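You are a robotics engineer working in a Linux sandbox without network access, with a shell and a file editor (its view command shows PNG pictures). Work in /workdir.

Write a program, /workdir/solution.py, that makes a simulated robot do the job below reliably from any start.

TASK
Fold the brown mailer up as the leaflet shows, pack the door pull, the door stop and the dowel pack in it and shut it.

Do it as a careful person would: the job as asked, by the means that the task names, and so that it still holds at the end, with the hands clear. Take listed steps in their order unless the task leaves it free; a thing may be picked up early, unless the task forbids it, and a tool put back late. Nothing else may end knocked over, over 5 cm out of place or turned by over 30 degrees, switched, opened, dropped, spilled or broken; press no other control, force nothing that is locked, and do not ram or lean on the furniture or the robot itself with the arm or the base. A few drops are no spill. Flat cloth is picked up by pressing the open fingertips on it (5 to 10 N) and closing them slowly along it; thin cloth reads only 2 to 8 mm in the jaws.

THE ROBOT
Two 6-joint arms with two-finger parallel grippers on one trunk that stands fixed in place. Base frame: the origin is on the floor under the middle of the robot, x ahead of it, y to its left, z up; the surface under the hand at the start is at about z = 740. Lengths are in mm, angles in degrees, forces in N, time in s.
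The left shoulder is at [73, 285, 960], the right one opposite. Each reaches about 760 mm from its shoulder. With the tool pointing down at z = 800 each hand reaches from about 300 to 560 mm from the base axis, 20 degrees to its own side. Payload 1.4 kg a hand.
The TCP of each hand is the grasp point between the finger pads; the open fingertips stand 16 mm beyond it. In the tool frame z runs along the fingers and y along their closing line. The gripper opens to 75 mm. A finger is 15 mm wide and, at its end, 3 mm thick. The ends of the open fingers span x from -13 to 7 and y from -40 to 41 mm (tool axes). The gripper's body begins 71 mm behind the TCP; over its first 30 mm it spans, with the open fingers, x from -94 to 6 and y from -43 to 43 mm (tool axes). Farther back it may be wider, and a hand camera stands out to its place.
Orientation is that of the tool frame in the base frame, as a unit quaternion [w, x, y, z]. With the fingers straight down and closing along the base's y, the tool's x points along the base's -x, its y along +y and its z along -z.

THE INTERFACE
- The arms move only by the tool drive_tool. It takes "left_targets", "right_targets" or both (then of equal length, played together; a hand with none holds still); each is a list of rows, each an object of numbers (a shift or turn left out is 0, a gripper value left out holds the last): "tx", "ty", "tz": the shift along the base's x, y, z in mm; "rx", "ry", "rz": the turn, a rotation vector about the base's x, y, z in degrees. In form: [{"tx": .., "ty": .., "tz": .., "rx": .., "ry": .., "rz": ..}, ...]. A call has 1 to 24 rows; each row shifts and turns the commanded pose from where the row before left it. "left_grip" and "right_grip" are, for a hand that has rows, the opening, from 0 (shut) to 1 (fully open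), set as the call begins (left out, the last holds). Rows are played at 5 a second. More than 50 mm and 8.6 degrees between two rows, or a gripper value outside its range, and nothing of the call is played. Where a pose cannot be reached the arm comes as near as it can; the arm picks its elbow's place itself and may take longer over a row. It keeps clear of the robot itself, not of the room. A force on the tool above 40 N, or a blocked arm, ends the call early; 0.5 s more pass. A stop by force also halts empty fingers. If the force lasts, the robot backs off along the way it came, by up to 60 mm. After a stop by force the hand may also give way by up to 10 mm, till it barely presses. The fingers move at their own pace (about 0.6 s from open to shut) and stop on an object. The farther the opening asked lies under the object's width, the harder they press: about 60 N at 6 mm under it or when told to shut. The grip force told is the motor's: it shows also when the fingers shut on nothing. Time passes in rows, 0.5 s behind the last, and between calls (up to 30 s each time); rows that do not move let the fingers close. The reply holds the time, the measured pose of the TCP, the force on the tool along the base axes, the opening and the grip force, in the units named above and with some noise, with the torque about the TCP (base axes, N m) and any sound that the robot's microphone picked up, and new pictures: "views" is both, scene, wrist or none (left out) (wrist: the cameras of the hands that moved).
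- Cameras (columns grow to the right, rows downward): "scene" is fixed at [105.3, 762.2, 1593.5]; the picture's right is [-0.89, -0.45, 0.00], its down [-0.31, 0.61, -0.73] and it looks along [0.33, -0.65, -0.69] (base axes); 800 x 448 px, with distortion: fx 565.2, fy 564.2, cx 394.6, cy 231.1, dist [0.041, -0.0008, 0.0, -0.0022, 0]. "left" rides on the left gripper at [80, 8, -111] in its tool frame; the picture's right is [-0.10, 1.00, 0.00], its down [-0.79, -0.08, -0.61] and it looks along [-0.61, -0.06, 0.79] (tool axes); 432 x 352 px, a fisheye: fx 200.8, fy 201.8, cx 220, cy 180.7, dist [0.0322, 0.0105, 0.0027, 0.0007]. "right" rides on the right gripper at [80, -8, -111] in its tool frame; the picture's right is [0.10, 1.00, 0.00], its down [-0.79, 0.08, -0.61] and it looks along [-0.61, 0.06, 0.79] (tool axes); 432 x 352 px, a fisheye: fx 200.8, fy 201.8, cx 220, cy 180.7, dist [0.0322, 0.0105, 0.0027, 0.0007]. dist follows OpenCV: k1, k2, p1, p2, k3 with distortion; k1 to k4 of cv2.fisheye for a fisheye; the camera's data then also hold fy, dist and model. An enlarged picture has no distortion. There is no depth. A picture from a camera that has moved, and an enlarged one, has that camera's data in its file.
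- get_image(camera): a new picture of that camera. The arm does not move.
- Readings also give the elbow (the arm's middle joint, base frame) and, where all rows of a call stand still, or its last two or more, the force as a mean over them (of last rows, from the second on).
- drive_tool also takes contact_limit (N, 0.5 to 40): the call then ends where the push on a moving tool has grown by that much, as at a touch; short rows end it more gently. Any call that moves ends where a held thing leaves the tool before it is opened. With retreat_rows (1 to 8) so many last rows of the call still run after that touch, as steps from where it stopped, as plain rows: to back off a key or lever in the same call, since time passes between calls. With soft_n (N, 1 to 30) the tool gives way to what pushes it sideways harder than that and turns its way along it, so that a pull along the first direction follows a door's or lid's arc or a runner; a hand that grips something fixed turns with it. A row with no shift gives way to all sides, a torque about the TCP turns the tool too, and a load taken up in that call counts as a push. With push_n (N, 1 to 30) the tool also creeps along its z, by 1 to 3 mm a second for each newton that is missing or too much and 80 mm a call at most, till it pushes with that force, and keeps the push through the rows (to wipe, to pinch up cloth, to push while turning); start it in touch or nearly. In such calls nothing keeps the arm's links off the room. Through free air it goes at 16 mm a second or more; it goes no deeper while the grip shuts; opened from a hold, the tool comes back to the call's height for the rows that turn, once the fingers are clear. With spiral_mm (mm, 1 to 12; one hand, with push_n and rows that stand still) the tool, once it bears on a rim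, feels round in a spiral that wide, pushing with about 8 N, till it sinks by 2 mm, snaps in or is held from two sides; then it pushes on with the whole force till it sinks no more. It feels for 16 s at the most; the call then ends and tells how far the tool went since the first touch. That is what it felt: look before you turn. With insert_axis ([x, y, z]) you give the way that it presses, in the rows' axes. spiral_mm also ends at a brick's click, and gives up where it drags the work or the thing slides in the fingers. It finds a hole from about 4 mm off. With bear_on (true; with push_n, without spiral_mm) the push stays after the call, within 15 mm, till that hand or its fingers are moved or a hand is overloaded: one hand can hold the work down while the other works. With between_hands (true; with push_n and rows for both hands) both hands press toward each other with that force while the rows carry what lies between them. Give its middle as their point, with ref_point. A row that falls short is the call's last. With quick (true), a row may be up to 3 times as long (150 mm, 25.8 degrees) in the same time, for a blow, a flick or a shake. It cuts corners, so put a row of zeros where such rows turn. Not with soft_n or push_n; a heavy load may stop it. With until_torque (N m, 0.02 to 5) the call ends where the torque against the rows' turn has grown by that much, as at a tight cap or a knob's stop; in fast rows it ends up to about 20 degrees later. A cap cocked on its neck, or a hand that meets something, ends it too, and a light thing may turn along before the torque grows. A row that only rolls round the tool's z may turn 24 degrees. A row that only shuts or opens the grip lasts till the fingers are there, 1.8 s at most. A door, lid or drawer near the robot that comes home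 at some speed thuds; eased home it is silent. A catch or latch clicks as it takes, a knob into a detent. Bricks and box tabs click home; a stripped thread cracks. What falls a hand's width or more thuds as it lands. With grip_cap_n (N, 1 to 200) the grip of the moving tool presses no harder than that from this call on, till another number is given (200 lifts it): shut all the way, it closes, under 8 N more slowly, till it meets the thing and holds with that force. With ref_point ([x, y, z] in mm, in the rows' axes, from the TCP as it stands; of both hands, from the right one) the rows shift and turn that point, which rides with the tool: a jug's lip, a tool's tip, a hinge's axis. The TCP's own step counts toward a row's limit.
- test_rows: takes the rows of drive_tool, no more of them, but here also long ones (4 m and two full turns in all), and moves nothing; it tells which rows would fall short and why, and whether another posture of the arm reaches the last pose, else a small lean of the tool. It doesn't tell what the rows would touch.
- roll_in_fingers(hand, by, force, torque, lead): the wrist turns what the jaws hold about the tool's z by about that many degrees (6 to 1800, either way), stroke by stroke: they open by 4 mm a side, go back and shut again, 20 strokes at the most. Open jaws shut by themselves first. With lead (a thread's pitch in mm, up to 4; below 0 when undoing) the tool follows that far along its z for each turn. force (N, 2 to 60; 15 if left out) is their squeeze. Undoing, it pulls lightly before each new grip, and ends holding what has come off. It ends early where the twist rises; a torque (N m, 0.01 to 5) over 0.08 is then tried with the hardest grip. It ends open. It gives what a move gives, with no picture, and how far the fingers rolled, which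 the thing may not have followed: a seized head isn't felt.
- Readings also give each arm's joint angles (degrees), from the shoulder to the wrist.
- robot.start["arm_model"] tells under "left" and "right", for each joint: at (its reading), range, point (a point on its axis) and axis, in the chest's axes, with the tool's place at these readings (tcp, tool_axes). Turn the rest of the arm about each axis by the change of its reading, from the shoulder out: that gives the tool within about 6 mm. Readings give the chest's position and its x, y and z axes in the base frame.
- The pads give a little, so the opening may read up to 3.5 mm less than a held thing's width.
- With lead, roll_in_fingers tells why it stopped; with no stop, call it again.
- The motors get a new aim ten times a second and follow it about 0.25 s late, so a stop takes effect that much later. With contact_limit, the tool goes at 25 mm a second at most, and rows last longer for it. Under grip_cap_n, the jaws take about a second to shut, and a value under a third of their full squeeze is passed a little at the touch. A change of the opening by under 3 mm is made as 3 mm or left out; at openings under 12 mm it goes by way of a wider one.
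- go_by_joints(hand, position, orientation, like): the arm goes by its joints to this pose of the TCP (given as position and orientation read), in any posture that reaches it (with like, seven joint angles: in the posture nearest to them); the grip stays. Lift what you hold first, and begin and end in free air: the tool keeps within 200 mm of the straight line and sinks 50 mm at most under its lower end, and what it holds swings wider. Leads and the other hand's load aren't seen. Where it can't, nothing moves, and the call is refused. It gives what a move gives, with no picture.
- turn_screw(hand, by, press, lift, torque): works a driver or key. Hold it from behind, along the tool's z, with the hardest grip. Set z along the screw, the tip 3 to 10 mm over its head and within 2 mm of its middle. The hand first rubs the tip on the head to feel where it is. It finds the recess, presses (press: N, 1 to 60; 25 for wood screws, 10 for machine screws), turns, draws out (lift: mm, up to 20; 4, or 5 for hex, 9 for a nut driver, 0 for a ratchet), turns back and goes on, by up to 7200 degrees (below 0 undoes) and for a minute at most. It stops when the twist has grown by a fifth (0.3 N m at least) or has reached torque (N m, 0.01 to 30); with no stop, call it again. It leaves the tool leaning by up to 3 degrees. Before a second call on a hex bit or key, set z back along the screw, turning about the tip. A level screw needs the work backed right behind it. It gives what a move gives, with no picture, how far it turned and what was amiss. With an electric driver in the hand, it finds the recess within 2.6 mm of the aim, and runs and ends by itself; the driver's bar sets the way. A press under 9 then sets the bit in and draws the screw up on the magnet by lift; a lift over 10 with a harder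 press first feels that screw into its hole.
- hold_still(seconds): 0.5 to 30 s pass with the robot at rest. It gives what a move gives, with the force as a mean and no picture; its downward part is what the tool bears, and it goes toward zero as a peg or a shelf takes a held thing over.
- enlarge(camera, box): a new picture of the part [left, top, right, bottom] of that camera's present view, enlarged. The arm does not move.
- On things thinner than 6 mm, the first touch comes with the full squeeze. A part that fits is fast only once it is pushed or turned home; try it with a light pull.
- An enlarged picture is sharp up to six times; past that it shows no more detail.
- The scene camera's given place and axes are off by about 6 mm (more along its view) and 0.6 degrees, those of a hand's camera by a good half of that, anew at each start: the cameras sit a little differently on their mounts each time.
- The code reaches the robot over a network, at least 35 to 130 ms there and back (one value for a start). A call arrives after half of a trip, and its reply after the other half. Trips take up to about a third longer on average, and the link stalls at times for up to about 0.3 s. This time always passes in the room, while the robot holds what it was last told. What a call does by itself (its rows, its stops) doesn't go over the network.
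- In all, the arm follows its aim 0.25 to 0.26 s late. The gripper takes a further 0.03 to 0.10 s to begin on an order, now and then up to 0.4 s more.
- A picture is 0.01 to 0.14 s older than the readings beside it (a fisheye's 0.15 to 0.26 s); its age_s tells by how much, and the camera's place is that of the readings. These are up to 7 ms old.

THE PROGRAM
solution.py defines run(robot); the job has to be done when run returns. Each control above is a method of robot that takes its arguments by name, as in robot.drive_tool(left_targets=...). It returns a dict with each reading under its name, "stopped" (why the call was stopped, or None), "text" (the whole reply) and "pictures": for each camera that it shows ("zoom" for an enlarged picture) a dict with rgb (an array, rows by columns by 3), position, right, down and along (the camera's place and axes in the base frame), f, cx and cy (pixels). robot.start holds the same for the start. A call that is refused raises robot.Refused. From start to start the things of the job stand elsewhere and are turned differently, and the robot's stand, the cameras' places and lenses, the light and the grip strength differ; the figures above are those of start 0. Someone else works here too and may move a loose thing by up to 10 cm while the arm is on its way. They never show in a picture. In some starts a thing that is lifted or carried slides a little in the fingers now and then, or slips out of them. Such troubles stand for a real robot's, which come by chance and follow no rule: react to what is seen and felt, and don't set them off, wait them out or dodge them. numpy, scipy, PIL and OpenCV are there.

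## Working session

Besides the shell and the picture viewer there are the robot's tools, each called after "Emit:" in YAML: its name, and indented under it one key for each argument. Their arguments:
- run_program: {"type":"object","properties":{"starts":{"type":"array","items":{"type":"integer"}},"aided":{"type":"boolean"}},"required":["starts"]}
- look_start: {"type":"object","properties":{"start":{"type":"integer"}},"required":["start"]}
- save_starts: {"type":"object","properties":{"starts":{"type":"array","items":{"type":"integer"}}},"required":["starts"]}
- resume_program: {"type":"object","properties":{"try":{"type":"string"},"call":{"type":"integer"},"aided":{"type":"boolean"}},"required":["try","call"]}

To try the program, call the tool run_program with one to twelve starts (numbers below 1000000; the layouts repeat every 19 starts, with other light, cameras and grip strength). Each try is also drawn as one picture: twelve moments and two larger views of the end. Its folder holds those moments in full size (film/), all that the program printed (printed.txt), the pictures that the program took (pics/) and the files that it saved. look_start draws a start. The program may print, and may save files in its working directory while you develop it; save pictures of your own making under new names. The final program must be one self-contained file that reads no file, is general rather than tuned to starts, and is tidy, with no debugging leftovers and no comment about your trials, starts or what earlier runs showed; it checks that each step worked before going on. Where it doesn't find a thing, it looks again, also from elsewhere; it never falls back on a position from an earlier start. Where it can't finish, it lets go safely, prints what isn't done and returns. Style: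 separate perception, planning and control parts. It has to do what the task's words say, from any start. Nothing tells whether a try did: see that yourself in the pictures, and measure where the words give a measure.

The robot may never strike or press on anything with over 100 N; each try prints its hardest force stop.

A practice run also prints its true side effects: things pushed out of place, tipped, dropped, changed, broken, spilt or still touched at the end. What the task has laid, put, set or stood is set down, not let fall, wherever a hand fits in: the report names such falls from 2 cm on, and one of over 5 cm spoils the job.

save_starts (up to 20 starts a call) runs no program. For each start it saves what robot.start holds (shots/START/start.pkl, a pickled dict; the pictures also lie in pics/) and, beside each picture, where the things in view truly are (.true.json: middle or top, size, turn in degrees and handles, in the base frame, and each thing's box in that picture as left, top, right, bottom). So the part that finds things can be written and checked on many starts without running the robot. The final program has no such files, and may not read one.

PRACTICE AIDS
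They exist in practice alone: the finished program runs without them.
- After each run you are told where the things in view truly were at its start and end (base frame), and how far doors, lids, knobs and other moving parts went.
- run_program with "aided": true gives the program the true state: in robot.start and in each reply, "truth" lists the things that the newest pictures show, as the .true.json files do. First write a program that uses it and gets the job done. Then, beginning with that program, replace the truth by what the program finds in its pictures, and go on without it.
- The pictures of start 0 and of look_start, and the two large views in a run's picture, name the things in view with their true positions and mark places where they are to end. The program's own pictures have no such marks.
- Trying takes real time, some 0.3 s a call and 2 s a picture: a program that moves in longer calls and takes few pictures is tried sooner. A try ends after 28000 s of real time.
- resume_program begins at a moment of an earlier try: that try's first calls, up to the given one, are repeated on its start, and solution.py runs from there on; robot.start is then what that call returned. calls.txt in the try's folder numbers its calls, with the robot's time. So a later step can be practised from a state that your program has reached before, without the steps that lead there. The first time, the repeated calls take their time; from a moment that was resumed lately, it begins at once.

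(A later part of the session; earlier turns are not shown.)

```bash
cd /workdir; cat f/planning.py
```

```text
from control import *


def hand(azimuth, dip, roll=0):
    """Tool orientation with the fingers toward an azimuth and down by an angle."""
    return leaning(azimuth, 90 - dip, roll)


def blend(keys, at):
    """Tool orientation between keys of (parameter, orientation)."""
    marks = [key[0] for key in keys]
    return Slerp(marks, Rotation.from_matrix([key[1] for key in keys]))(np.clip(at, marks[0], marks[-1])).as_matrix()


def eased(count):
    """Parts of a way, from just after its start to its end, that begin and end gently."""
    return (1 - cos(180 * np.arange(1, count + 1) / count)) / 2


def riding(pose, frame, goal):
    """Where a pose comes to if it rides along from one frame (rotation, shift) to another."""
    rot = goal[0] @ frame[0].T
    return goal[1] + rot @ (pose[0] - frame[1]), rot @ pose[1]


class Half:
    """The mailer's frame for figures that hold for the right hand and, mirrored, for the left."""

    def __init__(self, box, side):
        self.box, self.flip = box, np.array([-side, 1, 1])

    def at(self, u, v, z):
        return self.box.point(self.flip * (u, v, z))

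    def way(self, u, v, z):
        return self.box.rot @ (self.flip * (u, v, z))

    def tool(self, rot):
        return self.box.rot @ (self.flip[:, None] * rot * self.flip[[1, 0, 2]])


class Pinch:
    """The first lift of a flat wall: the open hand stands astride it, nips its edge and tilts about its crease."""
    TILT = 60

    def __init__(self, edge, outward, slack, shut):
        self.edge, self.outward, self.slack, self.shut = edge, outward, slack, shut

    def tool(self, box, tilt):
        return box.rot @ axes(self.outward * sin(tilt) - UP * cos(tilt), U)

    def pose(self, box, tilt):
        """The middle of the fingertips while the inner one is on the crease."""
        across = (self.outward * cos(tilt) + UP * sin(tilt)) * JAW / 2
        return box.point(np.array([*self.edge, CARD]) - JAW * self.outward + across), self.tool(box, tilt)


class Push:
    """Shut fingertips that turn a panel; the path has rows of (angle, u, v, distance from the panel, force)."""

    def __init__(self, panel, path, hands, side=-1):
        self.panel, self.path, self.hands, self.side = panel, np.array(path, float), hands, side

    def at(self, box, angle, like=None):
        """Place, tool axes and force at an angle; like is the angle whose spot on the panel is used."""
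        u, v, off, force = (np.interp(like or angle, self.path[:, 0], column) for column in self.path.T[1:])
        place, panel = box.folded({self.panel: angle}).on(self.panel, -self.side * u, v, off)
        return place, Half(box, self.side).tool(blend(self.hands, angle)), force * panel[:, 2]


def wall_pinch(box, wall, table):
    """The back wall is lifted by its ear, the front wall at a place where the table bears the outer finger."""
    if wall == 'back':
        return Pinch((120, 134), V, 4, 50)
    u = max((40, -40), key=lambda u: min(25, table.inset(box.point((u, -146, 0)))))
    return Pinch((u, -136.5), -V, 7, 64)


BACK_PUSH = Push(
    'back', [(17, 65, 272, 24, 0.5), (42, 65, 272, 13, 1), (63, 65, 189, 9, 1.2), (85, 65, 150, 8, 2),
             (110, 60, 118, 7, 2.5), (142, 55, 116, 4, 4)],
    [(17, axes((-0.9, -0.1, -0.42), (0, -1, 0.1))), (45, axes((-0.9, -0.25, -0.3), (0, -0.7, 0.7))),
     (70, axes((-0.8, -0.45, -0.35), (0, -0.9, 0.45))), (110, axes((-0.5, -0.5, -0.7), (0, -1, -0.1))),
     (160, axes((-0.2, -0.1, -1), (0, -1, 0)))])
FRONT_PUSH = Push(
    'front', [(22, -45, -122, 12, 0), (70, -45, -120, 6, 2), (142, -45, -117, 3, 4)],
    [(24, axes(slope(68, 44), U)), (70, axes(slope(64, 48), U)), (145, axes(slope(55, 56), (1, -0.6, 0)))])
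EAR_HANDS = {'back': [(-30, hand(207, 28, 89)), (55, hand(182, 35, 100)), (143, hand(138, 35, 101))],
             'front': [(-30, hand(135, 52, -10)), (60, hand(162, 41, 0)), (143, hand(175, 43, 35))]}


def ear_push(arm, wall):
    v, last = (84, 84) if wall == 'back' else (-100, -94)
    path = [(-10, 142, v, 6, 0), (40, 149, v, 6, 0.9), (90, 150, v, 6, 1.2), (145, 153, last, 3, 1.8)]
    return Push(f'{arm.name} {wall} ear', path, EAR_HANDS[wall], arm.side)


def base_hold(box, wall, above=0):
    """Where the other hand holds the base down while a wall is pushed up."""
    spot, rot = ((-37, -37), hand(68, 44, -101)) if wall == 'back' else ((38, 26), hand(165, 76, -15))
    place, base = box.on('base', *spot, -CARD / 2 - above)
    return place, base @ rot


def face_grip(box, panel, u, v, angle, side):
    """Fingers on both faces of a panel: they come from outside at an angle to u, the camera lies on that side."""
    place, rot = box.on(panel, u, v)
    return place, axes(-rot @ [cos(angle), sin(angle), 0], side * rot @ [sin(angle), -cos(angle), 0])


def wall_grip(box, arm, way=None):
    """A grip on the front wall; a way of (u, lean, camera side) gives another than the one that the work needs."""
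    u, lean, side = way or (-55 * arm.side, -38 * arm.side, arm.side)
    return face_grip(box, 'front', u, -112, lean - 90, side)


def wing_grip(box, arm):
    return face_grip(box, f'{arm.name} wing', -143 * arm.side, 222, 90 + 43 * arm.side, -arm.side)


def tuck_end_grip(box):
    return face_grip(box, 'tuck', 42, 307.4, 62, 1)


def tuck_side_grip(box):
    return face_grip(box, 'tuck', -85, 302.4, 193, 1)


def back_ear_grip(box, arm):
    dip = np.interp(box.folds['back'], [57, 91], [66, 48])
    place, rot = box.on(f'{arm.name} back ear', -148 * arm.side, 108)
    normal, fingers = rot[:, 2], box.rot @ slope(90, dip)
    fingers = unit(fingers - normal * (fingers @ normal))
    camera = np.cross(normal, fingers)
    return place, axes(fingers, camera * np.sign(camera @ box.rot @ slope(-90, 90 - dip)))


def lid_touch(box, u, reach, off):
    """Shut fingertips on the back of the lid, so far from its hinge; also gives the way into the lid."""
    place, rot = box.on('lid', u, 137 + reach, off)
    return place, box.rot @ hand(104, 62, 10), rot[:, 2]


def roll_tool(half, dip):
    """The hand that rolls a side over: it points inward and down, a little toward the back."""
    return half.tool(axes(slope(180, dip) * cos(20) + V * sin(20), -V))


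def top_press(half, v, height):
    return half.at(104, v, height), half.tool(axes(slope(90, 70), U))


ROLL_V = -15
ROLL_PATH = [(205, 55, 30, 0, 0, 0), (191, 79, 30, 55, 0, 0), (149, 102, 30, 55, -0.5, 0.5),
             (135, 106, 30, 44, -0.6, 0.3), (122, 104, 30, 44, -0.8, 0), (104, 103, 35, 44, -1, 0),
             (90, 95, 50, 44, -1, -1), (80, 84, 70, 44, 0, -2), (74, 66, 85, 44, 0.5, -2.5),
             (72, 48, 95, 44, 1.5, -2), (76, 30, 102, 44, 2, -1.5), (84, 16, 107, 44, 2.5, -1)]
TUCK_PATH = [(79, 0, 0, 3), (62, 22, 2.5, 3), (55, 50, 3, 3.5), (52, 82, 3, 3.5), (50.5, 100, 3, 3.5),
             (49.5, 108, 3, 3.5), (48.5, 116, 3, 3.5), (57, 114, 1.5, 3), (65, 112, 1, 3)]


def tuck_path(box):
    """Rows of (lid, tuck, pull, hold) from how the two stand now till the tuck is behind the front wall."""
    lid, tuck = box.folds['lid'], box.folds['tuck']
    return np.array([(lid, tuck, 0, 3), *(key for key in TUCK_PATH if key[1] > min(tuck, 85) + 10)])


def tuck_inside(box):
    _, v, z = box.local(box.on('tuck', 0, 328)[0])
    return v > -72 and z < 80


WALLS_UP = {'front': 85, 'back': 88}
SIDES_UP = {f'{side} {panel}': 90 for side in ('left', 'right')
            for panel in ('front ear', 'back ear', 'outer', 'top', 'inner')}
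OPEN_BOX = {'front': 90, 'back': 90, **SIDES_UP}


def wings_at(wings, lid):
    return {'left wing': wings, 'right wing': wings, 'lid': lid}


def wall_moments(box, left, right, table):
    """Some telling moments of the work at one spot: the mailer, and (arm, place, tool axes, gap) for each hand."""
    for wall, tilt in product(('front', 'back'), (-5, Pinch.TILT)):
        yield box, [(right, *wall_pinch(box, wall, table).pose(box, tilt), JAW)]
    for angle in (17, 45, 85, 110):
        hands = [(right, *BACK_PUSH.at(box, angle)[:2], 0), (left, *base_hold(box, 'back'), 0)]
        yield box.folded({'back': angle}), hands
    box = box.folded(WALLS_UP)
    for angle in (22, 70, 149):
        yield box, [(left, *FRONT_PUSH.at(box, angle)[:2], 0), (right, *base_hold(box, 'front'), 0)]
    yield box, [(left, *wall_grip(box, left), 40)]


def ear_moments(box, arm, holder, wall):
    box = box.folded(WALLS_UP)
    for angle in (-35, 20, 80, 142):
        yield box, [(arm, *ear_push(arm, wall).at(box, angle)[:2], 0), (holder, *wall_grip(box, holder), 3)]


def side_moments(box, arm, holder):
    yield from ear_moments(box, arm, holder, 'front')
    box = box.folded(WALLS_UP)
    half = Half(box, arm.side)
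    for u, z, dip, gap in ((290, 8, 30, 0), (238, 7, 30, 0), (135, 85, 30, 44), (76, 30, 102, 44)):
        yield box, [(arm, half.at(u, ROLL_V, z), roll_tool(half, dip), gap), (holder, *wall_grip(box, holder), 3)]


def wing_moments(box, left, right):
    for wings, lid in ((0, 0), (50, 0), (96, 0), (96, 39)):
        state = box.folded({**OPEN_BOX, **wings_at(wings, lid)})
        yield state, [(arm, *wing_grip(state, arm), 3) for arm in (left, right)]


def handover_moments(box, left, right):
    box = box.folded({**OPEN_BOX, **wings_at(90, 40)})
    yield box, [(arm, *wing_grip(box, arm), 3) for arm in (left, right)]
    yield box, [(left, *wing_grip(box, left), 3), (right, *tuck_end_grip(box), 3)]
    yield box, [(right, *tuck_end_grip(box.folded({'lid': 62})), 3)]


def tuck_moments(box, left, right):
    box = box.folded({**OPEN_BOX, **wings_at(90, 79)})
    yield box, [(left, *tuck_side_grip(box), 3), (right, *tuck_end_grip(box), 3)]
    for lid, tuck, _, _ in TUCK_PATH[::2]:
        state = box.folded({'lid': lid, 'tuck': tuck})
        yield state, [(left, *tuck_side_grip(state), 3), (right, *lid_touch(state, -15, 36, 2)[:2], 0)]


def lack(need, have):
    return max(0.0, need - np.min(have, initial=np.inf))


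def headroom(table, points):
    """Distance from the things that stand on the table; they lean back, so high points have a little more."""
    return table.clearance(points) + 0.15 * np.maximum(points[:, 2] - TABLE, 0)


def mailer_shortfalls(box, table):
    cloud = box.cloud()[::3]
    yield lack(22, headroom(table, cloud))
    yield lack(MAILER_NEAREST, cloud[:, 0])
    yield lack(0, table.inset(box.point(fill(PANELS['base']['outline'], 200))))


def hand_shortfalls(box, hands, table, spare=0):
    """The robot keeps clear of itself by its own reckoning, so that is judged by the arms as they are stated."""
    bodies, card = [], (box.cloud()[::2], 0)
    for arm, place, rot, gap in hands:
        q, miss = arm.posture(place, rot)
        points, sizes = arm.spheres(q, gap)
        bodies.append(arm.spheres(q, gap, arm.stated))
        yield 2 * miss + 2 * lack(5.5, arm.margin(q))
        yield lack(20, headroom(table, points) - sizes) + lack(18 + spare, shelf_distance(bodies[-1][0]) - sizes)
        yield lack(15, table.inset(points[points[:, 2] < TABLE + 9]))
        yield lack(-8, spacing((points[-5:], sizes[-5:]), card))
    if len(bodies) == 2:
        yield lack(12 + 2 * spare, spacing(*bodies))


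def shortfalls(moments, table):
    """By how much, in millimetres and degrees, the moments lack reach, support or distance from other things."""
    moments = list(moments)
    for box in dict.fromkeys(box for box, _ in moments):
        yield from mailer_shortfalls(box, table)
    for box, hands in moments:
        yield from hand_shortfalls(box, hands, table)


def choose_spot(moments, nominal, table):
    """The pose of the mailer, near a nominal one, at which the moments fall least short."""
    offsets = np.array(list(product(range(-90, 91, 15), range(-135, 136, 15), (0, -6, 6, -12, 12))))
    strays = np.linalg.norm(offsets * [1, 1, 3], axis=1) / 12
    least, best = np.inf, None
    for i in np.argsort(strays):
        box, cost = Mailer(*(nominal + offsets[i])), strays[i]
        if cost >= least:
            break
        for shortfall in shortfalls(moments(box), table):
            cost += shortfall
            if cost >= least:
                break
        else:
            least, best = cost, box
    return best


def fetching_grip(box, goal, arms, table):
    """The arm and the grip on the front wall with which the mailer is best taken to a goal."""
    def cost(option):
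        arm, way = option
        moments = [(state, [(arm, *wall_grip(state, arm, way), 40)]) for state in (box, box.toward(goal, 0.5), goal)]
        return sum(sum(hand_shortfalls(*moment, table)) for moment in moments) + abs(way[0]) / 50

    return min(product(arms, product((-55, -30, 30, 55), (-38, -20, 0, 20, 38), (1, -1))), key=cost)


def ground_covered(moments):
    """The points at which the mailer or a hand comes low enough to meet something that lies on the table."""
    for box, hands in moments:
        yield box.cloud()[box.cloud()[:, 2] < TABLE + 35]
        for arm, place, rot, gap in hands:
            points, sizes = arm.spheres(arm.posture(place, rot)[0], gap)
            yield points[points[:, 2] - sizes < TABLE + 30]


MAILER_NEAREST = 112


class Layout:
    """The spots on the table at which each part of the work is done, and the ground that the work needs."""

    def __init__(self, table, left, right):
        stages = {'walls': ((400, -40, -130), partial(wall_moments, left=left, right=right, table=table)),
                  'handover': ((522, 15, -86), partial(handover_moments, left=left, right=right)),
                  'tuck': ((582, -180, -70), partial(tuck_moments, left=left, right=right))}
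        for arm, holder in ((left, right), (right, left)):
            stages[f'{arm.name} back ear'] = ((425, 0, -90 + 16 * arm.side),
                                              partial(ear_moments, arm=arm, holder=holder, wall='back'))
            stages[f'{arm.name} side'] = ((440, -20 * arm.side, -90 - 2 * arm.side),
                                          partial(side_moments, arm=arm, holder=holder))
        stages['right side'] = (stages['right side'][0], lambda box: [*side_moments(box, right, left),
                                                                      *wing_moments(box, left, right)])
        self.spots = {name: choose_spot(moments, nominal, table) for name, (nominal, moments) in stages.items()}
        self.ground = np.vstack([points for name, (_, moments) in stages.items()
                                 for points in ground_covered(moments(self.spots[name]))])


NOOKS = np.array([(s * u, v, 0) for s in (1, -1) for u, v in ((170, -70), (170, 70), (122, 141), (99, 260))])
NOOK_PANELS = [list(PANELS).index(name) for name in ('front', 'back', 'lid', 'lid') * 2]
NOOK_MOUTHS = np.array([slope(90 + s * (a - 90), 0) for s in (1, -1) for a in (-45, 45, 14, 48)])
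NOOK_PAIRS = np.array([(i, j) for i, j in permutations(range(len(NOOKS)), 2)
                       if min(NOOK_MOUTHS[[i, j]] @ unit(NOOKS[i] - NOOKS[j]) * [1, -1]) > cos(40)])
BLANK_MIDDLE = np.array([0, 48, 0])


def nook_margins(box, tracks, arms, table):
    """For pairs of nooks in the blank's rim that face each other, how well fingertips can stand in them."""
    lifted = box.carried(NOOK_PANELS, NOOKS)[:, 2] > TABLE + 12
    ground = np.minimum(table.inset(tracks) - 10, table.clearance(tracks) - 55) - 500 * lifted
    left, right = (np.min([ground, 235 - np.abs(np.linalg.norm(tracks - arm.base, axis=-1) - 430),
                           tracks[..., 0] - 205], 0)[:, nooks] for arm, nooks in zip(arms, NOOK_PAIRS.T))
    return np.min([left, right, tracks[:, NOOK_PAIRS[:, 0], 1] - tracks[:, NOOK_PAIRS[:, 1], 1] - 40], 0)


def slide_path(start, goal, arms, table):
    """States of the flat blank, a small step apart, on its best way to a goal; it may be turned at a third place."""
    def path(corners):
        steps = [np.linspace(a, b, 2 + int(max(np.linalg.norm((b - a)[:2]) / 12, abs((b - a)[2]) / 2.5)))[1:]
                 for a, b in zip(corners, corners[1:]) if np.abs(b - a).max() > 1]
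        return np.vstack([corners[:1], *steps])

    def cost(states):
        def tracks(points):
            c, s, (u, v, _) = cos(states[:, 2:]), sin(states[:, 2:]), (points - BLANK_MIDDLE).T
            return np.stack([states[:, :1] + c * u - s * v, states[:, 1:2] + s * u + c * v, TABLE + 0 * c * u], -1)

        rim = tracks(RIM_POINT[BLANK_RIM][::4])
        margins = nook_margins(start, tracks(NOOKS + 10 * NOOK_MOUTHS), arms, table)
        lacks = [25 - table.clearance(rim).min(1), MAILER_NEAREST + 10 - rim[..., 0].min(1),
                 15 - minimum_filter1d(margins, 3, 0).max(1)]
        return len(states) + np.maximum(lacks, 0).sum()

    first, last = (box.point(BLANK_MIDDLE)[:2] for box in (start, goal))
    spin = wrap(goal.yaw - start.yaw)
    ways = []
    for end in start.yaw + np.array([spin, spin - 360 * np.sign(spin)][:1 + (abs(spin) > 130)]):
        ways.append([(*first, start.yaw), (*last, end)])
        for middle in product(range(390, 571, 20), range(-200, 151, 35)):
            ways += [[(*first, start.yaw), (*middle, start.yaw), (*middle, end), (*last, end)],
                     [(*first, start.yaw), (*middle, (start.yaw + end) / 2), (*last, end)]]
    best = min((path(np.array(way)) for way in ways), key=cost)
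    return [start.at(*(np.array([x, y, 0]) - turn(UP, yaw) @ BLANK_MIDDLE)[:2], yaw) for x, y, yaw in best]


def pressing(arm, place):
    """Tool axes for shut fingertips on the table: far off they lean out, near the robot the camera turns aside."""
    out = (place - arm.base)[:2]
    azimuth = np.interp(place[0], [250, 330], [-90 * arm.side if out[1] * arm.side < 0 else heading(out), heading(out)])
    return leaning(azimuth, np.interp(np.linalg.norm(out), [270, 430, 665], [0, 12, 46]))


def plan_stroke(path, arms, table):
    """A nook for each hand, and the first part of a path along which the fingertips in them can take the blank."""
    tracks = np.array([box.point(NOOKS + 10 * NOOK_MOUTHS) for box in path])
    margins, strokes = nook_margins(path[0], tracks, arms, table), []
    for slack, (nooks, margin) in product((0, 35), zip(NOOK_PAIRS, margins.T)):
        def fails(k):
            hands = [(arm, place, pressing(arm, place), 0) for arm, place in zip(arms, tracks[k, nooks])]
            return max(hand_shortfalls(path[k], hands, table, spare=15)) > 5

        count = np.argmin([*(margin > -slack), False])
        count = next(filter(fails, range(0, count, 5)), count)
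        while count and fails(count - 1):
            count -= 1
        if count >= min(4, len(path)):
            strokes.append((count + min(margin[:count].mean(), 60) / 20 - 10 * slack, list(nooks), path[:count]))
    return strokes and max(strokes, key=lambda stroke: stroke[0])[1:]


def viewpoints(arm, target, distance, things, beside, facing=None):
    """Free hand poses from which the camera faces a target: first the steep ones, or low ones that face some way."""
    direct = heading(target - arm.base)
    wish = (68, direct) if facing is None else (20, facing)
    ways = product((68, 58, 46, 34, 22), direct + arm.side * np.array([0, 30, -30, 60, -60]))
    for dip, azimuth in sorted(ways, key=lambda way: abs(way[0] - wish[0]) + abs(wrap(way[1] - wish[1])) / 2):
        rot = leaning(azimuth, 71 - dip)
        place = target - distance * slope(azimuth, dip) + rot @ (-80, 0, 111 + FINGERTIP)
        q, miss = arm.posture(place, rot)
        if miss < 0.5 and arm.margin(q) > 3 and arm.room(q, things, beside) > 25:
            yield place, rot


def calibration_poses(arm, target, count, seed):
    """Varied hand poses from which the camera faces a target."""
    spread, poses = np.random.default_rng(seed), []
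    for _ in range(600):
        azimuth = heading(target - arm.base)
        rot = from_rotvec([*spread.uniform(-32, 32, 2), 0]) @ leaning(azimuth, 8, spread.uniform(-95, 95))
        place = target + [*spread.uniform(-40, 40, 2), 0] - rot @ unit([-0.35, 0, 1]) * spread.uniform(240, 380)
        place = place + rot @ (-80, 0, 111 + FINGERTIP)
        if 290 < place[0] < 490 and -70 < place[1] * arm.side < 300 and place[2] > TABLE + 100:
            q, miss = arm.posture(place, rot)
            if miss < 0.5 and arm.margin(q) > 8:
                poses.append((q[5], place, rot))
        if len(poses) == count:
            break
    return [pose[1:] for pose in sorted(poses, key=lambda pose: pose[0])]


def survey_poses(arm):
    """Hand poses from which the camera sees its side of the table."""
    return [(np.array([x, y * arm.side, 1020.0]), leaning(azimuth * arm.side, tilt, -roll * arm.side))
            for x, y, azimuth, tilt, roll in
            ((330, 180, -20, 12, -85), (400, 150, -15, 28, 0), (390, 400, 15, 28, 0), (310, 430, 25, 12, 85))]


def ware_grip(ware, end, tilt, lean=0, gap=0):
    """Fingers across a ware; the hand tilts toward one of its ends, which lifts the fingers' backs, and may lean."""
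    along = end * slope(ware.yaw + ware.twist, 0)
    rot = turn(along, lean) @ axes(-UP * cos(tilt) - along * sin(tilt), along)
    height = 3.5 + 6.5 * sin(tilt) + gap / 2 * abs(sin(lean))
    return ware.point(ware.grip + height * UP) - along * (6 * sin(tilt) - 2), rot


def ware_release(ware, end, tilt, lean):
    """The grip on a ware that is rolled about its length, so that just its lowest edge is on the floor."""
    place, rot = ware_grip(ware, end, tilt)
    roll = turn(end * slope(ware.yaw + ware.twist, 0), lean)
    lowest = ((ware.point(ware.corners) - place) @ roll.T + place)[..., 2].min()
    return place + (ware.origin[2] - lowest) * UP, roll @ rot


def opening(ware, lean):
    return min(JAW, ware.width + (30 if abs(lean) < 10 else 18))


def packed(ware, box, stop_side):
    """The ways in which a ware may lie in the box: the pull in front, behind it the stop and the pack end to end."""
    sides = (1, -1) if stop_side is None else (stop_side,)
    slots = {'door pull': [(0, -19, 0)] + [(0, -19, 180)] * (ware.lie % 2),
             'door stop': [(41 * side, 10, 90 + 100 * side) for side in sides],
             'dowel pack': [(-46 * side, 31, direction) for side in sides for direction in (0, 180)]}
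    for u, v, direction in slots[ware.name]:
        yaw = box.yaw + direction - ware.twist
        yield ware.at(*(box.point((u, v, 0)) - turn(UP, yaw) @ ware.grip)[:2], yaw, TABLE + CARD)


def clear_of_flaps(ware, box):
    """Whether a packed ware leaves room along the walls for the wings and the tuck."""
    u, v, _ = box.local(ware.point(ware.corners)).T
    return np.abs(u).max() < 94 and v.min() > -56


def parked(ware, arm, ground, others, table):
    """Ways in which a ware may lie handy for an arm and off the ground that the work needs, each with its cost."""
    ground, others, found = cKDTree(ground[:, :2]), cKDTree(others[:, :2]), []
    for radius, azimuth, askew in product(range(280, 461, 30), range(0, 80, 5), range(-90, 91, 30)):
        azimuth *= arm.side
        goal = ware.at(*(arm.base + radius * slope(azimuth, 0))[:2], azimuth + askew + 90 - 90 * arm.side)
        cloud = goal.cloud()[::2]
        off_ground = ground.query(cloud[:, :2])[0]
        cost = 4 * (lack(25, off_ground) + lack(40, others.query(cloud[:, :2])[0]) + lack(20, table.inset(cloud))
                    + lack(20, table.elbow_room(cloud)))
        cost += lack(60, off_ground) / 3 + np.linalg.norm(goal.origin - ware.origin) / 20 + (abs(askew) > 60) * 6
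        found.append((cost, goal))
    return found


def drawn_in(ware, arm, others):
    """A shift along the table that brings a far ware within easy reach without meeting anything, or None."""
    others, cloud = cKDTree(others[:, :2]), ware.cloud()[:, :2]
    for reach, swerve in product((480, 520), (0, 15, -15, 30, -30)):
        way = slope(heading(arm.base - ware.origin) + swerve, 0)
        shift = way * (np.linalg.norm(ware.origin - arm.base) - reach) / cos(1.15 * swerve)
        if shift @ way > 15 and all(others.query(cloud + f * shift[:2])[0].min() > 12 for f in (0.3, 0.6, 1)):
            return shift
    return None


def least_of(options, known, further, bound):
    """The option whose known and further costs are least, if they are under a bound, and their sum."""
    best = None
    for option in sorted(options, key=known)[:40]:
        if known(option) >= bound:
            break
        total = known(option) + further(option)
        if total < bound:
            bound, best = total, option
    return bound, best


class Transfer:
    """The best way for an arm to take a ware and to set it down in one of some poses, each given with its cost."""

    def __init__(self, arm, ware, goals, things, put_leans=(0,)):
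        def strain(pose, gap):
            q, miss = arm.posture(*pose)
            return 5 * miss + 2 * lack(8, arm.margin(q)) + 2 * lack(2, arm.room(q, things, beyond=22, gap=gap))

        self.cost = np.inf
        leans = (0, 7, -7) if ware.width > 30 else (0, 8, -8, 16, -16, 24, -24)
        for end, tilt in product((1, -1), (18, 10, 28, 38)):
            taking, lean = least_of(
                leans, lambda lean: abs(lean) / 2 + abs(tilt - 18) / 4,
                lambda lean: strain(ware_grip(ware, end, tilt, lean, opening(ware, lean)), opening(ware, lean)),
                self.cost)
            total, way = least_of(
                product(goals, put_leans), lambda way: taking + way[0][0] + abs(way[1]) / 3,
                lambda way: strain(ware_release(way[0][1], end, tilt, way[1]), ware.width + 6), self.cost)
            if way is not None:
                (known, self.goal), self.put_lean = way
                self.cost, self.end, self.tilt, self.lean = total, end, tilt, lean
                self.taking, self.putting = taking, total - taking - known
```

```bash
cd /workdir; cat f/bench.py; sed -n 325,368p f/job.py
```

```text
from planning import *

REACH = 730
FIRM = 40


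class Bench(Rig):
    """The robot with its cameras, and what it knows of the table and the things on it."""

    def __init__(self, robot):
        super().__init__(robot)
        self.cameras = {arm: HandCamera(arm, robot.start) for arm in self.arms}
        self.box = self.table = None
        self.wares, self.locked = {}, set()
        self.views, self.doubts, self.shift, self.lead_of = [], {}, 12, {}
        self.rounds = 0

    def obstacles(self, but=None):
        things = [self.box, self.table, *(ware for name, ware in self.wares.items() if name != but)]
        return np.vstack([np.zeros((1, 3)), *(thing.cloud() for thing in things if thing)])

    def shoot(self, arm):
        picture = self.call('get_image', camera=arm.name)['pictures'][arm.name]
        return self.cameras[arm].view(picture, self.other(arm))

    def shoot_from(self, arm, place, rot):
        arm.use()
        self.travel(arm, place, rot)
        self.go(still=3)
        return self.shoot(arm)

    def views_of(self, arm, target, distance, count=3, facing=None):
        """Pictures of a target from one place after another."""
        other = self.other(arm)
        arm.use()
        poses = viewpoints(arm, target, distance, cKDTree(self.obstacles()), other.spheres(other.wanted), facing)
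        for pose in islice(poses, 0, 2 * count, 2):
            yield self.shoot_from(arm, *pose)

    def find_blank(self):
        """Rough pose of the flat blank, from where the hands are or else from over the table."""
        def sighting(view):
            blank = search_blank(view)
            return register(view, blank)[1], blank

        fitting, blank = max((sighting(self.shoot(arm)) for arm in self.arms), key=lambda found: found[0])
        self.rest(*self.arms)
        for arm in self.arms:
            for pose in survey_poses(arm)[:2]:
                if fitting < 100:
                    fitting, blank = sighting(self.shoot_from(arm, *pose))
            self.rest(arm)
        require(fitting >= 100, 'the mailer is not to be seen')
        return blank

    def calibrate(self):
        """Learn where the hands and their cameras truly are, with the flat blank as the pattern."""
        blank, sightings = self.find_blank(), []
        self.rounds += 1
        for arm in self.arms:
            camera, lags, views = self.cameras[arm], [], []
            target = (blank.point((0, 50, 0)) + (400, 90 * arm.side, TABLE)) / 2
            for pose in calibration_poses(arm, target, 10, self.rounds):
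                view, fitting = sight_blank(self.shoot_from(arm, *pose), blank)
                lags.append(arm.wanted - arm.q)
                if fitting > 100:
                    views.append(view)
                    sightings.append((camera, arm.q, view))
            require(len(views) >= 6, 'the mailer is not seen well enough')
            arm.bias = arm.bias + 0.7 * np.mean(lags, 0)
            camera.learn_table(views, blank)
            self.rest(arm)
        blank, misfit = fit_arms(sightings, blank)
        require(misfit < 2.5, 'the views of the mailer do not agree')
        self.box = blank

    def survey(self, arms):
        views = []
        for arm in arms:
            views += [self.shoot_from(arm, *pose) for pose in survey_poses(arm)]
            views.append(self.shoot_from(arm, *arm.home))
        return views

    def candidates(self, views, name, near=None):
        """Where a ware seems to lie within reach, off the other wares."""
        others = [ware for other, ware in self.wares.items() if other != name]
        return [ware for ware in find_wares(views, name, self.box, self.table, near)
                if np.linalg.norm(ware.origin - self.nearer(ware).base) < REACH
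                and all(np.linalg.norm(ware.origin - other.origin) > 20 for other in others)]

    def nearer(self, ware):
        return self.left if ware.y > 0 else self.right

    def close_look(self, ware):
        """A ware as it is seen from close by, at or near a place, or None."""
        arm = self.nearer(ware)
        self.rest(self.other(arm))
        arm.open(JAW)
        for view in self.views_of(arm, ware.origin, 270, 2):
            for found in self.candidates([view], ware.name, ware):
                return found
        return None

    def look_inside(self, name):
        """A ware as it is seen in the open box, or None."""
        self.expect()
        self.rest(self.left)
        for view in self.views_of(self.right, self.box.origin, 360, 2):
            found = self.absorb(view) and find_packed(view, name, self.box)
            if found:
                return found
        return None

    def look_about(self, name):
        """A ware as it is seen somewhere on the table, or None."""
        self.rest(*self.arms)
        guesses = self.candidates(self.survey(self.arms), name)
        return next(filter(None, map(self.close_look, guesses[:3])), None)

    def locate(self, name):
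        """Look for a ware where it last lay, and else in the box and all over the table."""
        last = self.wares.get(name)
        found = last and not last.packed and self.close_look(last)
        if not found:
            self.wares.pop(name, None)
            found = self.locked and self.look_inside(name) or self.look_about(name)
        require(found, f'the {name} is not to be found')
        self.wares[name] = found
        return found

    def expect(self, folds=None, doubt=0, shift=12):
        """The mailer has been touched: these folds should now be so, give or take a doubt."""
        if self.views:
            self.views, self.doubts, self.shift = [], {}, 0
        self.box = self.box.folded(folds or {})
        self.doubts.update(dict.fromkeys(folds or {}, doubt))
        self.shift = max(self.shift, shift)

    def doubt(self, doubts):
        """Allow for so many degrees, at least, in these folds at the next look."""
        self.doubts.update({name: max(doubt, self.doubts.get(name, 0)) for name, doubt in doubts.items()})

    def loose(self):
        """The panels that stand off the table and can still swing."""
        return [name for name, face in zip(PANELS, self.box.faces())
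                if face[:, 2].max() > TABLE + 25 and name not in self.locked | {'base'}]

    def absorb(self, view):
        """Fit the mailer to a new view, with those taken since it was touched; tells whether it was found."""
        doubts = {**dict.fromkeys(self.loose(), 7), **{name: doubt for name, doubt in self.doubts.items() if doubt}}
        fit = fit_mailer(self.box, [*self.views[-2:], view], doubts, self.shift)
        if fit.quality >= 0.68:
            self.box, self.views, self.lead_of = fit.box, fit.taken, fit.lead
        return fit.quality >= 0.68

    def inspect(self, arm, panel='base', facing=None):
        """Look at the mailer, unless it has been seen since it was touched, and again till a panel's fold is clear."""
        def clear():
            return self.views and self.lead_of.get(panel, np.inf) > 12

        if panel != 'base':
            self.doubt({panel: 20})
        spot = (dict(zip(PANELS, self.box.faces()))[panel].mean(0) + self.box.point((0, 0, 40))) / 2
        for view in () if clear() else self.views_of(arm, spot, 330, 3, facing):
            if self.absorb(view) and clear():
                break
        require(self.views, 'the mailer cannot be made out')
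        return self.box

    def glance(self, arm, tolerance=25):
        """Play what is queued and check, from where the hand then is, that the mailer is still in its place."""
        before = self.box
        self.go(still=3)
        require(self.absorb(self.shoot(arm)) and self.box.apart(before) < tolerance, 'the mailer is not where it was')
        return self.box

    def press_on(self, arm, place, force):
        """Queue a gentle landing on a place below, and a push on it."""
        arm.line(place + 12 * UP, speed=70)
        arm.line(place, speed=20)
        arm.line(force=-force * UP, rows=4)

    def approach(self, arm, place, rot, gap, distance=55):
        """Queue the way to a spot so far behind a pose, along the fingers, or less far if that is out of reach."""
        arm.use()
        arm.open(gap)
        spots = [place - part * distance * rot[:, 2] for part in (1, 0.8, 0.6)]
        self.travel(arm, min(spots, key=lambda spot: max(3, arm.posture(spot, rot)[1])), rot)

    def nip(self, arms, squeeze):
        """Shut the fingers on card, and make sure that it is between them."""
        for arm in arms:
            arm.open(0)
        self.go(still=5, grip_cap_n=squeeze)
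        require(all(0.9 < arm.gap < 6 for arm in arms), 'the fingers missed the card')

    def release(self, arm, gap, back):
        """Let go of a panel and draw the fingers off it."""
        arm.relax(2)
        self.go()
        arm.open(gap)
        self.go(still=2)
        arm.shift(back=back)

    def lead(self, grips, goal, rows, ease=True):
        """Queue the moves of hands that grip panels, and so take the mailer to another state."""
        start, poses = self.box, {arm: arm.planned() for arm in grips}
        for part in eased(rows) if ease else np.arange(1, rows + 1) / rows:
            state = start.toward(goal, part)
            for arm, panel in grips.items():
                arm.row(*riding(poses[arm], start.frames[panel], state.frames[panel]), NO_FORCE)
        self.box = goal
        self.expect()

    def back_away(self, arm):
        """Let go of any card, and leave by the way that is most free."""
        arm.relax(2)
        if arm.gripping and not len(arm.cargo):
            self.release(arm, arm.gap + 20, 0)
        arm.use()
        things, (place, rot) = cKDTree(self.obstacles()), arm.planned()

        def freedom(shift):
            found = [arm.solve(place + part * shift, rot, arm.wanted) for part in (0.3, 0.6, 1)]
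            return sum(min(arm.room(q, things), 30) - 3 * miss for q, miss in found)

        if arm.adrift or arm.room(arm.wanted, things) < 20:
            ways = [up * UP - back * rot[:, 2] for up, back in ((0, 70), (50, 50), (80, 0), (15, 15))]
            arm.shift(max(ways, key=freedom), speed=70)
        self.go()
            return
        for wall, least in (('front', 10), ('back', 8)):
            if self.box.folds[wall] < least:
                self.lift_wall(wall)
        self.slide_blank(70)
        box = self.box
        place, rot, _ = BACK_PUSH.at(box.folded({'base': 0}), box.folds['back'])
        right.use()
        right.open(0)
        self.travel(right, place + 120 * UP + 70 * box.rot @ U, rot)
        self.go(grip_cap_n=FIRM)
        self.hold_base(left, 'back', 18)
        if self.box.folds['base'] > 4:
            self.box = self.box.folded({'base': 0})
            self.expect({'back': self.box.folds['back']}, 10, 8)
        self.doubts.pop('base+back', None)
        box = self.glance(right, 45)
        start = box.folds['back']
        place, rot, _ = BACK_PUSH.at(box, start)
        right.line(place + 70 * box.rot @ U, rot)
        right.line(place, speed=60)
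        self.sweep(right, BACK_PUSH, box, start, 127)
        for angle, force in ((135, 3), (143, 7), (149, 12), (154, 16)):
            place, rot, into = BACK_PUSH.at(box, angle)
            right.line(place, rot, force * unit(unit(into) - 2 * UP), rows=3)
        self.go(still=5)
        for _ in range(6):
            right.stiffen()
            right.brace()
            self.go(still=3)
        right.line(*BACK_PUSH.at(box, 140), rows=4)
        self.sweep(right, BACK_PUSH, box, 140, 70, like=110)
        right.shift(box.rot @ (120, 40, 60), force=NO_FORCE)
        self.go()
        self.expect({'back': 86}, 25, 20)
        self.doubt({'left back ear': 30, 'right back ear': 30})
        left.relax()
        left.shift(40 * UP, speed=80)
        left.shift(20 * UP, 50)
        self.go()
        self.rest(left)
        require(self.inspect(right, 'back').folds['back'] >= 76, 'the back wall did not stay up')

    def fold_front_wall(self):
```

```bash
cd /workdir; cat f/models.py
```

```text
from geometry import *


def mailer_panels():
    """Outline, hinge and parent of each panel, in the plane of the flat blank: u across, v toward the lid."""
    panels = {}

    def add(name, parent, pivot, axis, outline):
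        panels[name] = dict(parent=parent, pivot=np.array([*pivot, 0.0]), axis=np.array([*axis, 0.0]),
                            outline=np.array(outline, float))

    def both(half):
        return half + [(-u, v) for u, v in half[::-1]]

    add('base', None, (0, 64), (-1, 0), both([(108.3, -64), (108.3, 64)]))
    add('front', 'base', (0, -64), (-1, 0),
        both([(0.1, -126), (6, -127.5), (10, -132), (11, -136.5), (105.3, -136.5), (105.3, -64)]))
    add('back', 'base', (0, 64), (1, 0), both([(105.3, 64), (105.3, 137)]))
    add('lid', 'back', (0, 137), (1, 0), both([(97.3, 137), (97.3, 261.4)]))
    add('tuck', 'lid', (0, 261.4), (1, 0),
        both([(93, 261.4), (93, 306), (91.3, 314.4), (86.6, 321.6), (79.4, 326.3), (71, 328)]))
    flaps = [
        ('front ear', 'front', 105,
         [(105, -135), (140, -132.5), (165, -119.3), (165, -71), (161, -67.3), (105, -67.3)]),
        ('back ear', 'back', 105, [(105, 67.3), (161, 67.3), (165, 71), (165, 119.3), (140, 132.5), (105, 135)]),
        ('outer', 'base', 108.3, [(108.3, -65.2), (181.3, -65.2), (181.3, 65.2), (108.3, 65.2)]),
        ('top', 'outer', 181.3, [(181.3, -61.3), (188.1, -61.2), (188.1, 61.2), (181.3, 61.3)]),
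        ('inner', 'top', 188.1, [(188.1, -61.2), (259.7, -58.2), (259.7, 58.2), (188.1, 61.2)]),
        ('wing', 'lid', 97.1, [(97.1, 139), (107, 140), (118, 144), (129, 151), (141, 162), (152, 175.5),
                               (162, 191), (162, 231), (97.1, 254)])]
    for side, s in (('right', 1), ('left', -1)):
        for name, parent, u, outline in flaps:
            parent = parent if parent in panels else f'{side} {parent}'
            add(f'{side} {name}', parent, (s * u, 0), (0, -s), [(s * a, b) for a, b in outline][::s])
    return panels


def inside(outline, points):
    """Which points lie in a polygon."""
    x, y = points[..., 0, None], points[..., 1, None]
    a, b = outline, np.roll(outline, -1, 0)
    lean = (b[:, 0] - a[:, 0]) / (b[:, 1] - a[:, 1] + 1e-12)
    return (((a[:, 1] > y) != (b[:, 1] > y)) & (x < a[:, 0] + lean * (y - a[:, 1]))).sum(-1) % 2 == 1


def fill(outline, step):
    """Points that cover a polygon and its rim."""
    low, high = outline.min(0), outline.max(0)
    grid = np.stack(np.meshgrid(*[np.arange(a + step / 2, b, step) for a, b in zip(low, high)]), -1).reshape(-1, 2)
    rim = [np.linspace(a, b, 1 + int(np.linalg.norm(b - a) / step), endpoint=False)
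           for a, b in zip(outline, np.roll(outline, -1, 0))]
    points = np.vstack([grid[inside(outline, grid)], *rim])
    return np.c_[points, np.zeros(len(points))]


def rim_samples():
    """Points along the rim of every panel: the panel's number, the point and the way out of the panel."""
    samples = []
    for number, panel in enumerate(PANELS.values()):
        for a, b in zip(panel['outline'], np.roll(panel['outline'], -1, 0)):
            count = round(np.linalg.norm(b - a) / 6.5)
            samples += [(number, [*(a + (i + 0.5) / count * (b - a)), 0], unit([b[1] - a[1], a[0] - b[0], 0]))
                        for i in range(count)]
    return [np.array(column) for column in zip(*samples)]


def panel_raster():
    """The number of the panel at each square millimetre of the blank, or -1."""
    raster = np.full((2 * RASTER, 2 * RASTER), -1, np.int8)
    for number, panel in enumerate(PANELS.values()):
        cv2.fillPoly(raster, [np.round(panel['outline'][:, ::-1] + RASTER).astype(np.int32)], number)
    return raster


def panel_at(points):
    i, j = np.moveaxis(np.clip(np.round(points[..., :2]) + RASTER, 0, 2 * RASTER - 1).astype(int), -1, 0)
    return PANEL_RASTER[i, j]


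CARD = 3.0
RASTER = 340
PANELS = mailer_panels()
PANEL_RASTER = panel_raster()
SURFACES = [fill(panel['outline'], 9) for panel in PANELS.values()]
RIM_PANEL, RIM_POINT, RIM_OUT = rim_samples()
BLANK_RIM = (panel_at(RIM_POINT + 2 * RIM_OUT) < 0) & (panel_at(RIM_POINT + 5 * RIM_OUT) < 0)


class Placed:
    """Something that lies level, at a place and a yaw."""

    def __init__(self, x, y, yaw, floor=TABLE):
        self.x, self.y, self.yaw = x, y, yaw
        self.rot = turn(UP, yaw)
        self.origin = np.array([x, y, floor])

    def point(self, local):
        return self.origin + np.asarray(local, float) @ self.rot.T

    def local(self, point):
        return (np.asarray(point, float) - self.origin) @ self.rot


class Mailer(Placed):
    """Where the mailer lies and how far each crease is folded; the base's own angle tips it up at the front."""

    def __init__(self, x, y, yaw, folds=None):
        super().__init__(x, y, yaw)
        self.folds = {**dict.fromkeys(PANELS, 0.0), **(folds or {})}

    def folded(self, folds):
        return Mailer(self.x, self.y, self.yaw, {**self.folds, **folds})

    def at(self, x, y, yaw):
        return Mailer(x, y, yaw, self.folds)

    def toward(self, goal, part):
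        """The state that lies part of the way from this one to another."""
        folds = {name: angle + part * (goal.folds[name] - angle) for name, angle in self.folds.items()}
        x, y, _ = self.origin + part * (goal.origin - self.origin)
        return Mailer(x, y, self.yaw + part * wrap(goal.yaw - self.yaw), folds)

    def apart(self, other):
        """How far the rim of the base lies from that of another."""
        return np.linalg.norm(self.origin - other.origin) + 2 * abs(wrap(self.yaw - other.yaw))

    @cached_property
    def frames(self):
        """Rotation and shift that take each panel's mid-plane from the flat blank into the room."""
        frames = {}
        for name, panel in PANELS.items():
            rot, shift = frames.get(panel['parent'], (self.rot, self.origin + UP * CARD / 2))
            fold = turn(panel['axis'], self.folds[name])
            frames[name] = rot @ fold, shift + rot @ (panel['pivot'] - fold @ panel['pivot'])
        return frames

    @cached_property
    def stacked(self):
        return [np.array(column) for column in zip(*self.frames.values())]

    def on(self, name, u, v, off=0.0):
        """Place of a point of the flat blank that rides with a panel, off its outer face, and the panel's axes."""
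        rot, shift = self.frames[name]
        return rot @ [u, v, -off] + shift, rot

    def carried(self, numbers, points):
        """Places of points of the flat blank that ride with the panels of these numbers."""
        rots, shifts = self.stacked
        return np.einsum('nij,nj->ni', rots[numbers], points) + shifts[numbers]

    def faces(self):
        return [panel['outline'] @ rot.T[:2] + shift
                for panel, (rot, shift) in zip(PANELS.values(), self.frames.values())]

    def cloud(self):
        return np.vstack([surface @ rot.T + shift for surface, (rot, shift) in zip(SURFACES, self.frames.values())])

    def cast(self, eye, points):
        """Distance from an eye to the first panel on its way to each point, or infinity, and that panel's number."""
        rots, shifts = self.stacked
        rays = (points - eye) / np.linalg.norm(points - eye, axis=1)[:, None]
        start, ways = np.einsum('pi,pij->pj', eye - shifts, rots)[:, None], rays @ rots
        distance = -start[..., 2] / (ways[..., 2] + 1e-9)
        hit = (panel_at(start + distance[..., None] * ways) == np.arange(len(rots))[:, None]) & (distance > 0)
        distance = np.where(hit, distance, np.inf)
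        return distance.min(0), distance.argmin(0)


WARES = {
    'door pull': dict(profile=[(-65, 17), (-65, -17), (-45, -17), (-39, 4), (39, 4), (45, -17), (65, -17), (65, 17)],
                      thickness=16, grip=(0, 10.5), width=13, twist=0, squeeze=35, lies=(0, 1, 3),
                      tint=(0.12, 0.1), on_card=(0.18, 0)),
    'door stop': dict(profile=[(-55, 15), (-55, -15), (55, -15), (55, -12)],
                      thickness=17, grip=(-16, -4.8), width=21, twist=-7, squeeze=25, lies=(0, 1, 2),
                      tint=(-0.1, 0.15), on_card=(0, 0.36)),
    'dowel pack': dict(profile=[(-40, 22.5), (-40, -22.5), (40, -22.5), (40, 22.5)],
                       thickness=16, grip=(0, 0), width=45, twist=0, squeeze=7, lies=(0, 1),
                       tint=(-0.5, 0.24), on_card=(-0.42, 0))}


class Ware(Placed):
    """A thing to be packed: a prism, rolled about its length by so many quarter turns."""

    def __init__(self, name, x, y, yaw, lie=0, floor=TABLE):
        super().__init__(x, y, yaw, floor)
        kind, roll = WARES[name], turn(U, 90 * lie)
        self.name, self.lie, self.squeeze, self.packed = name, lie, kind['squeeze'], floor == TABLE + CARD
        ends = np.array([[(u, v, s * kind['thickness'] / 2) for u, v in kind['profile']] for s in (-1, 1)]) @ roll.T
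        self.corners = ends - UP * ends[..., 2].min()
        self.height = self.corners[..., 2].max()
        self.grip = roll @ [*kind['grip'], 0] * [1, 1, 0]
        self.width = kind['thickness'] if lie % 2 else kind['width']
        self.twist = kind['twist'] * cos(90 * lie)

    def at(self, x, y, yaw, floor=TABLE):
        return Ware(self.name, x, y, yaw, self.lie, floor)

    def faces(self):
        near, far = self.point(self.corners)
        return [near, far, *np.stack([near, np.roll(near, -1, 0), np.roll(far, -1, 0), far], 1)]

    def top(self):
        return [max(self.faces(), key=lambda face: face[:, 2].mean() + np.ptp(face[:, :2], axis=0).sum() / 5)]

    def cloud(self):
        low, high = self.corners.min((0, 1)), self.corners.max((0, 1))
        footprint = np.array([low[:2], (high[0], low[1]), high[:2], (low[0], high[1])])
        return self.point(fill(footprint, 10) + UP * self.height)
```

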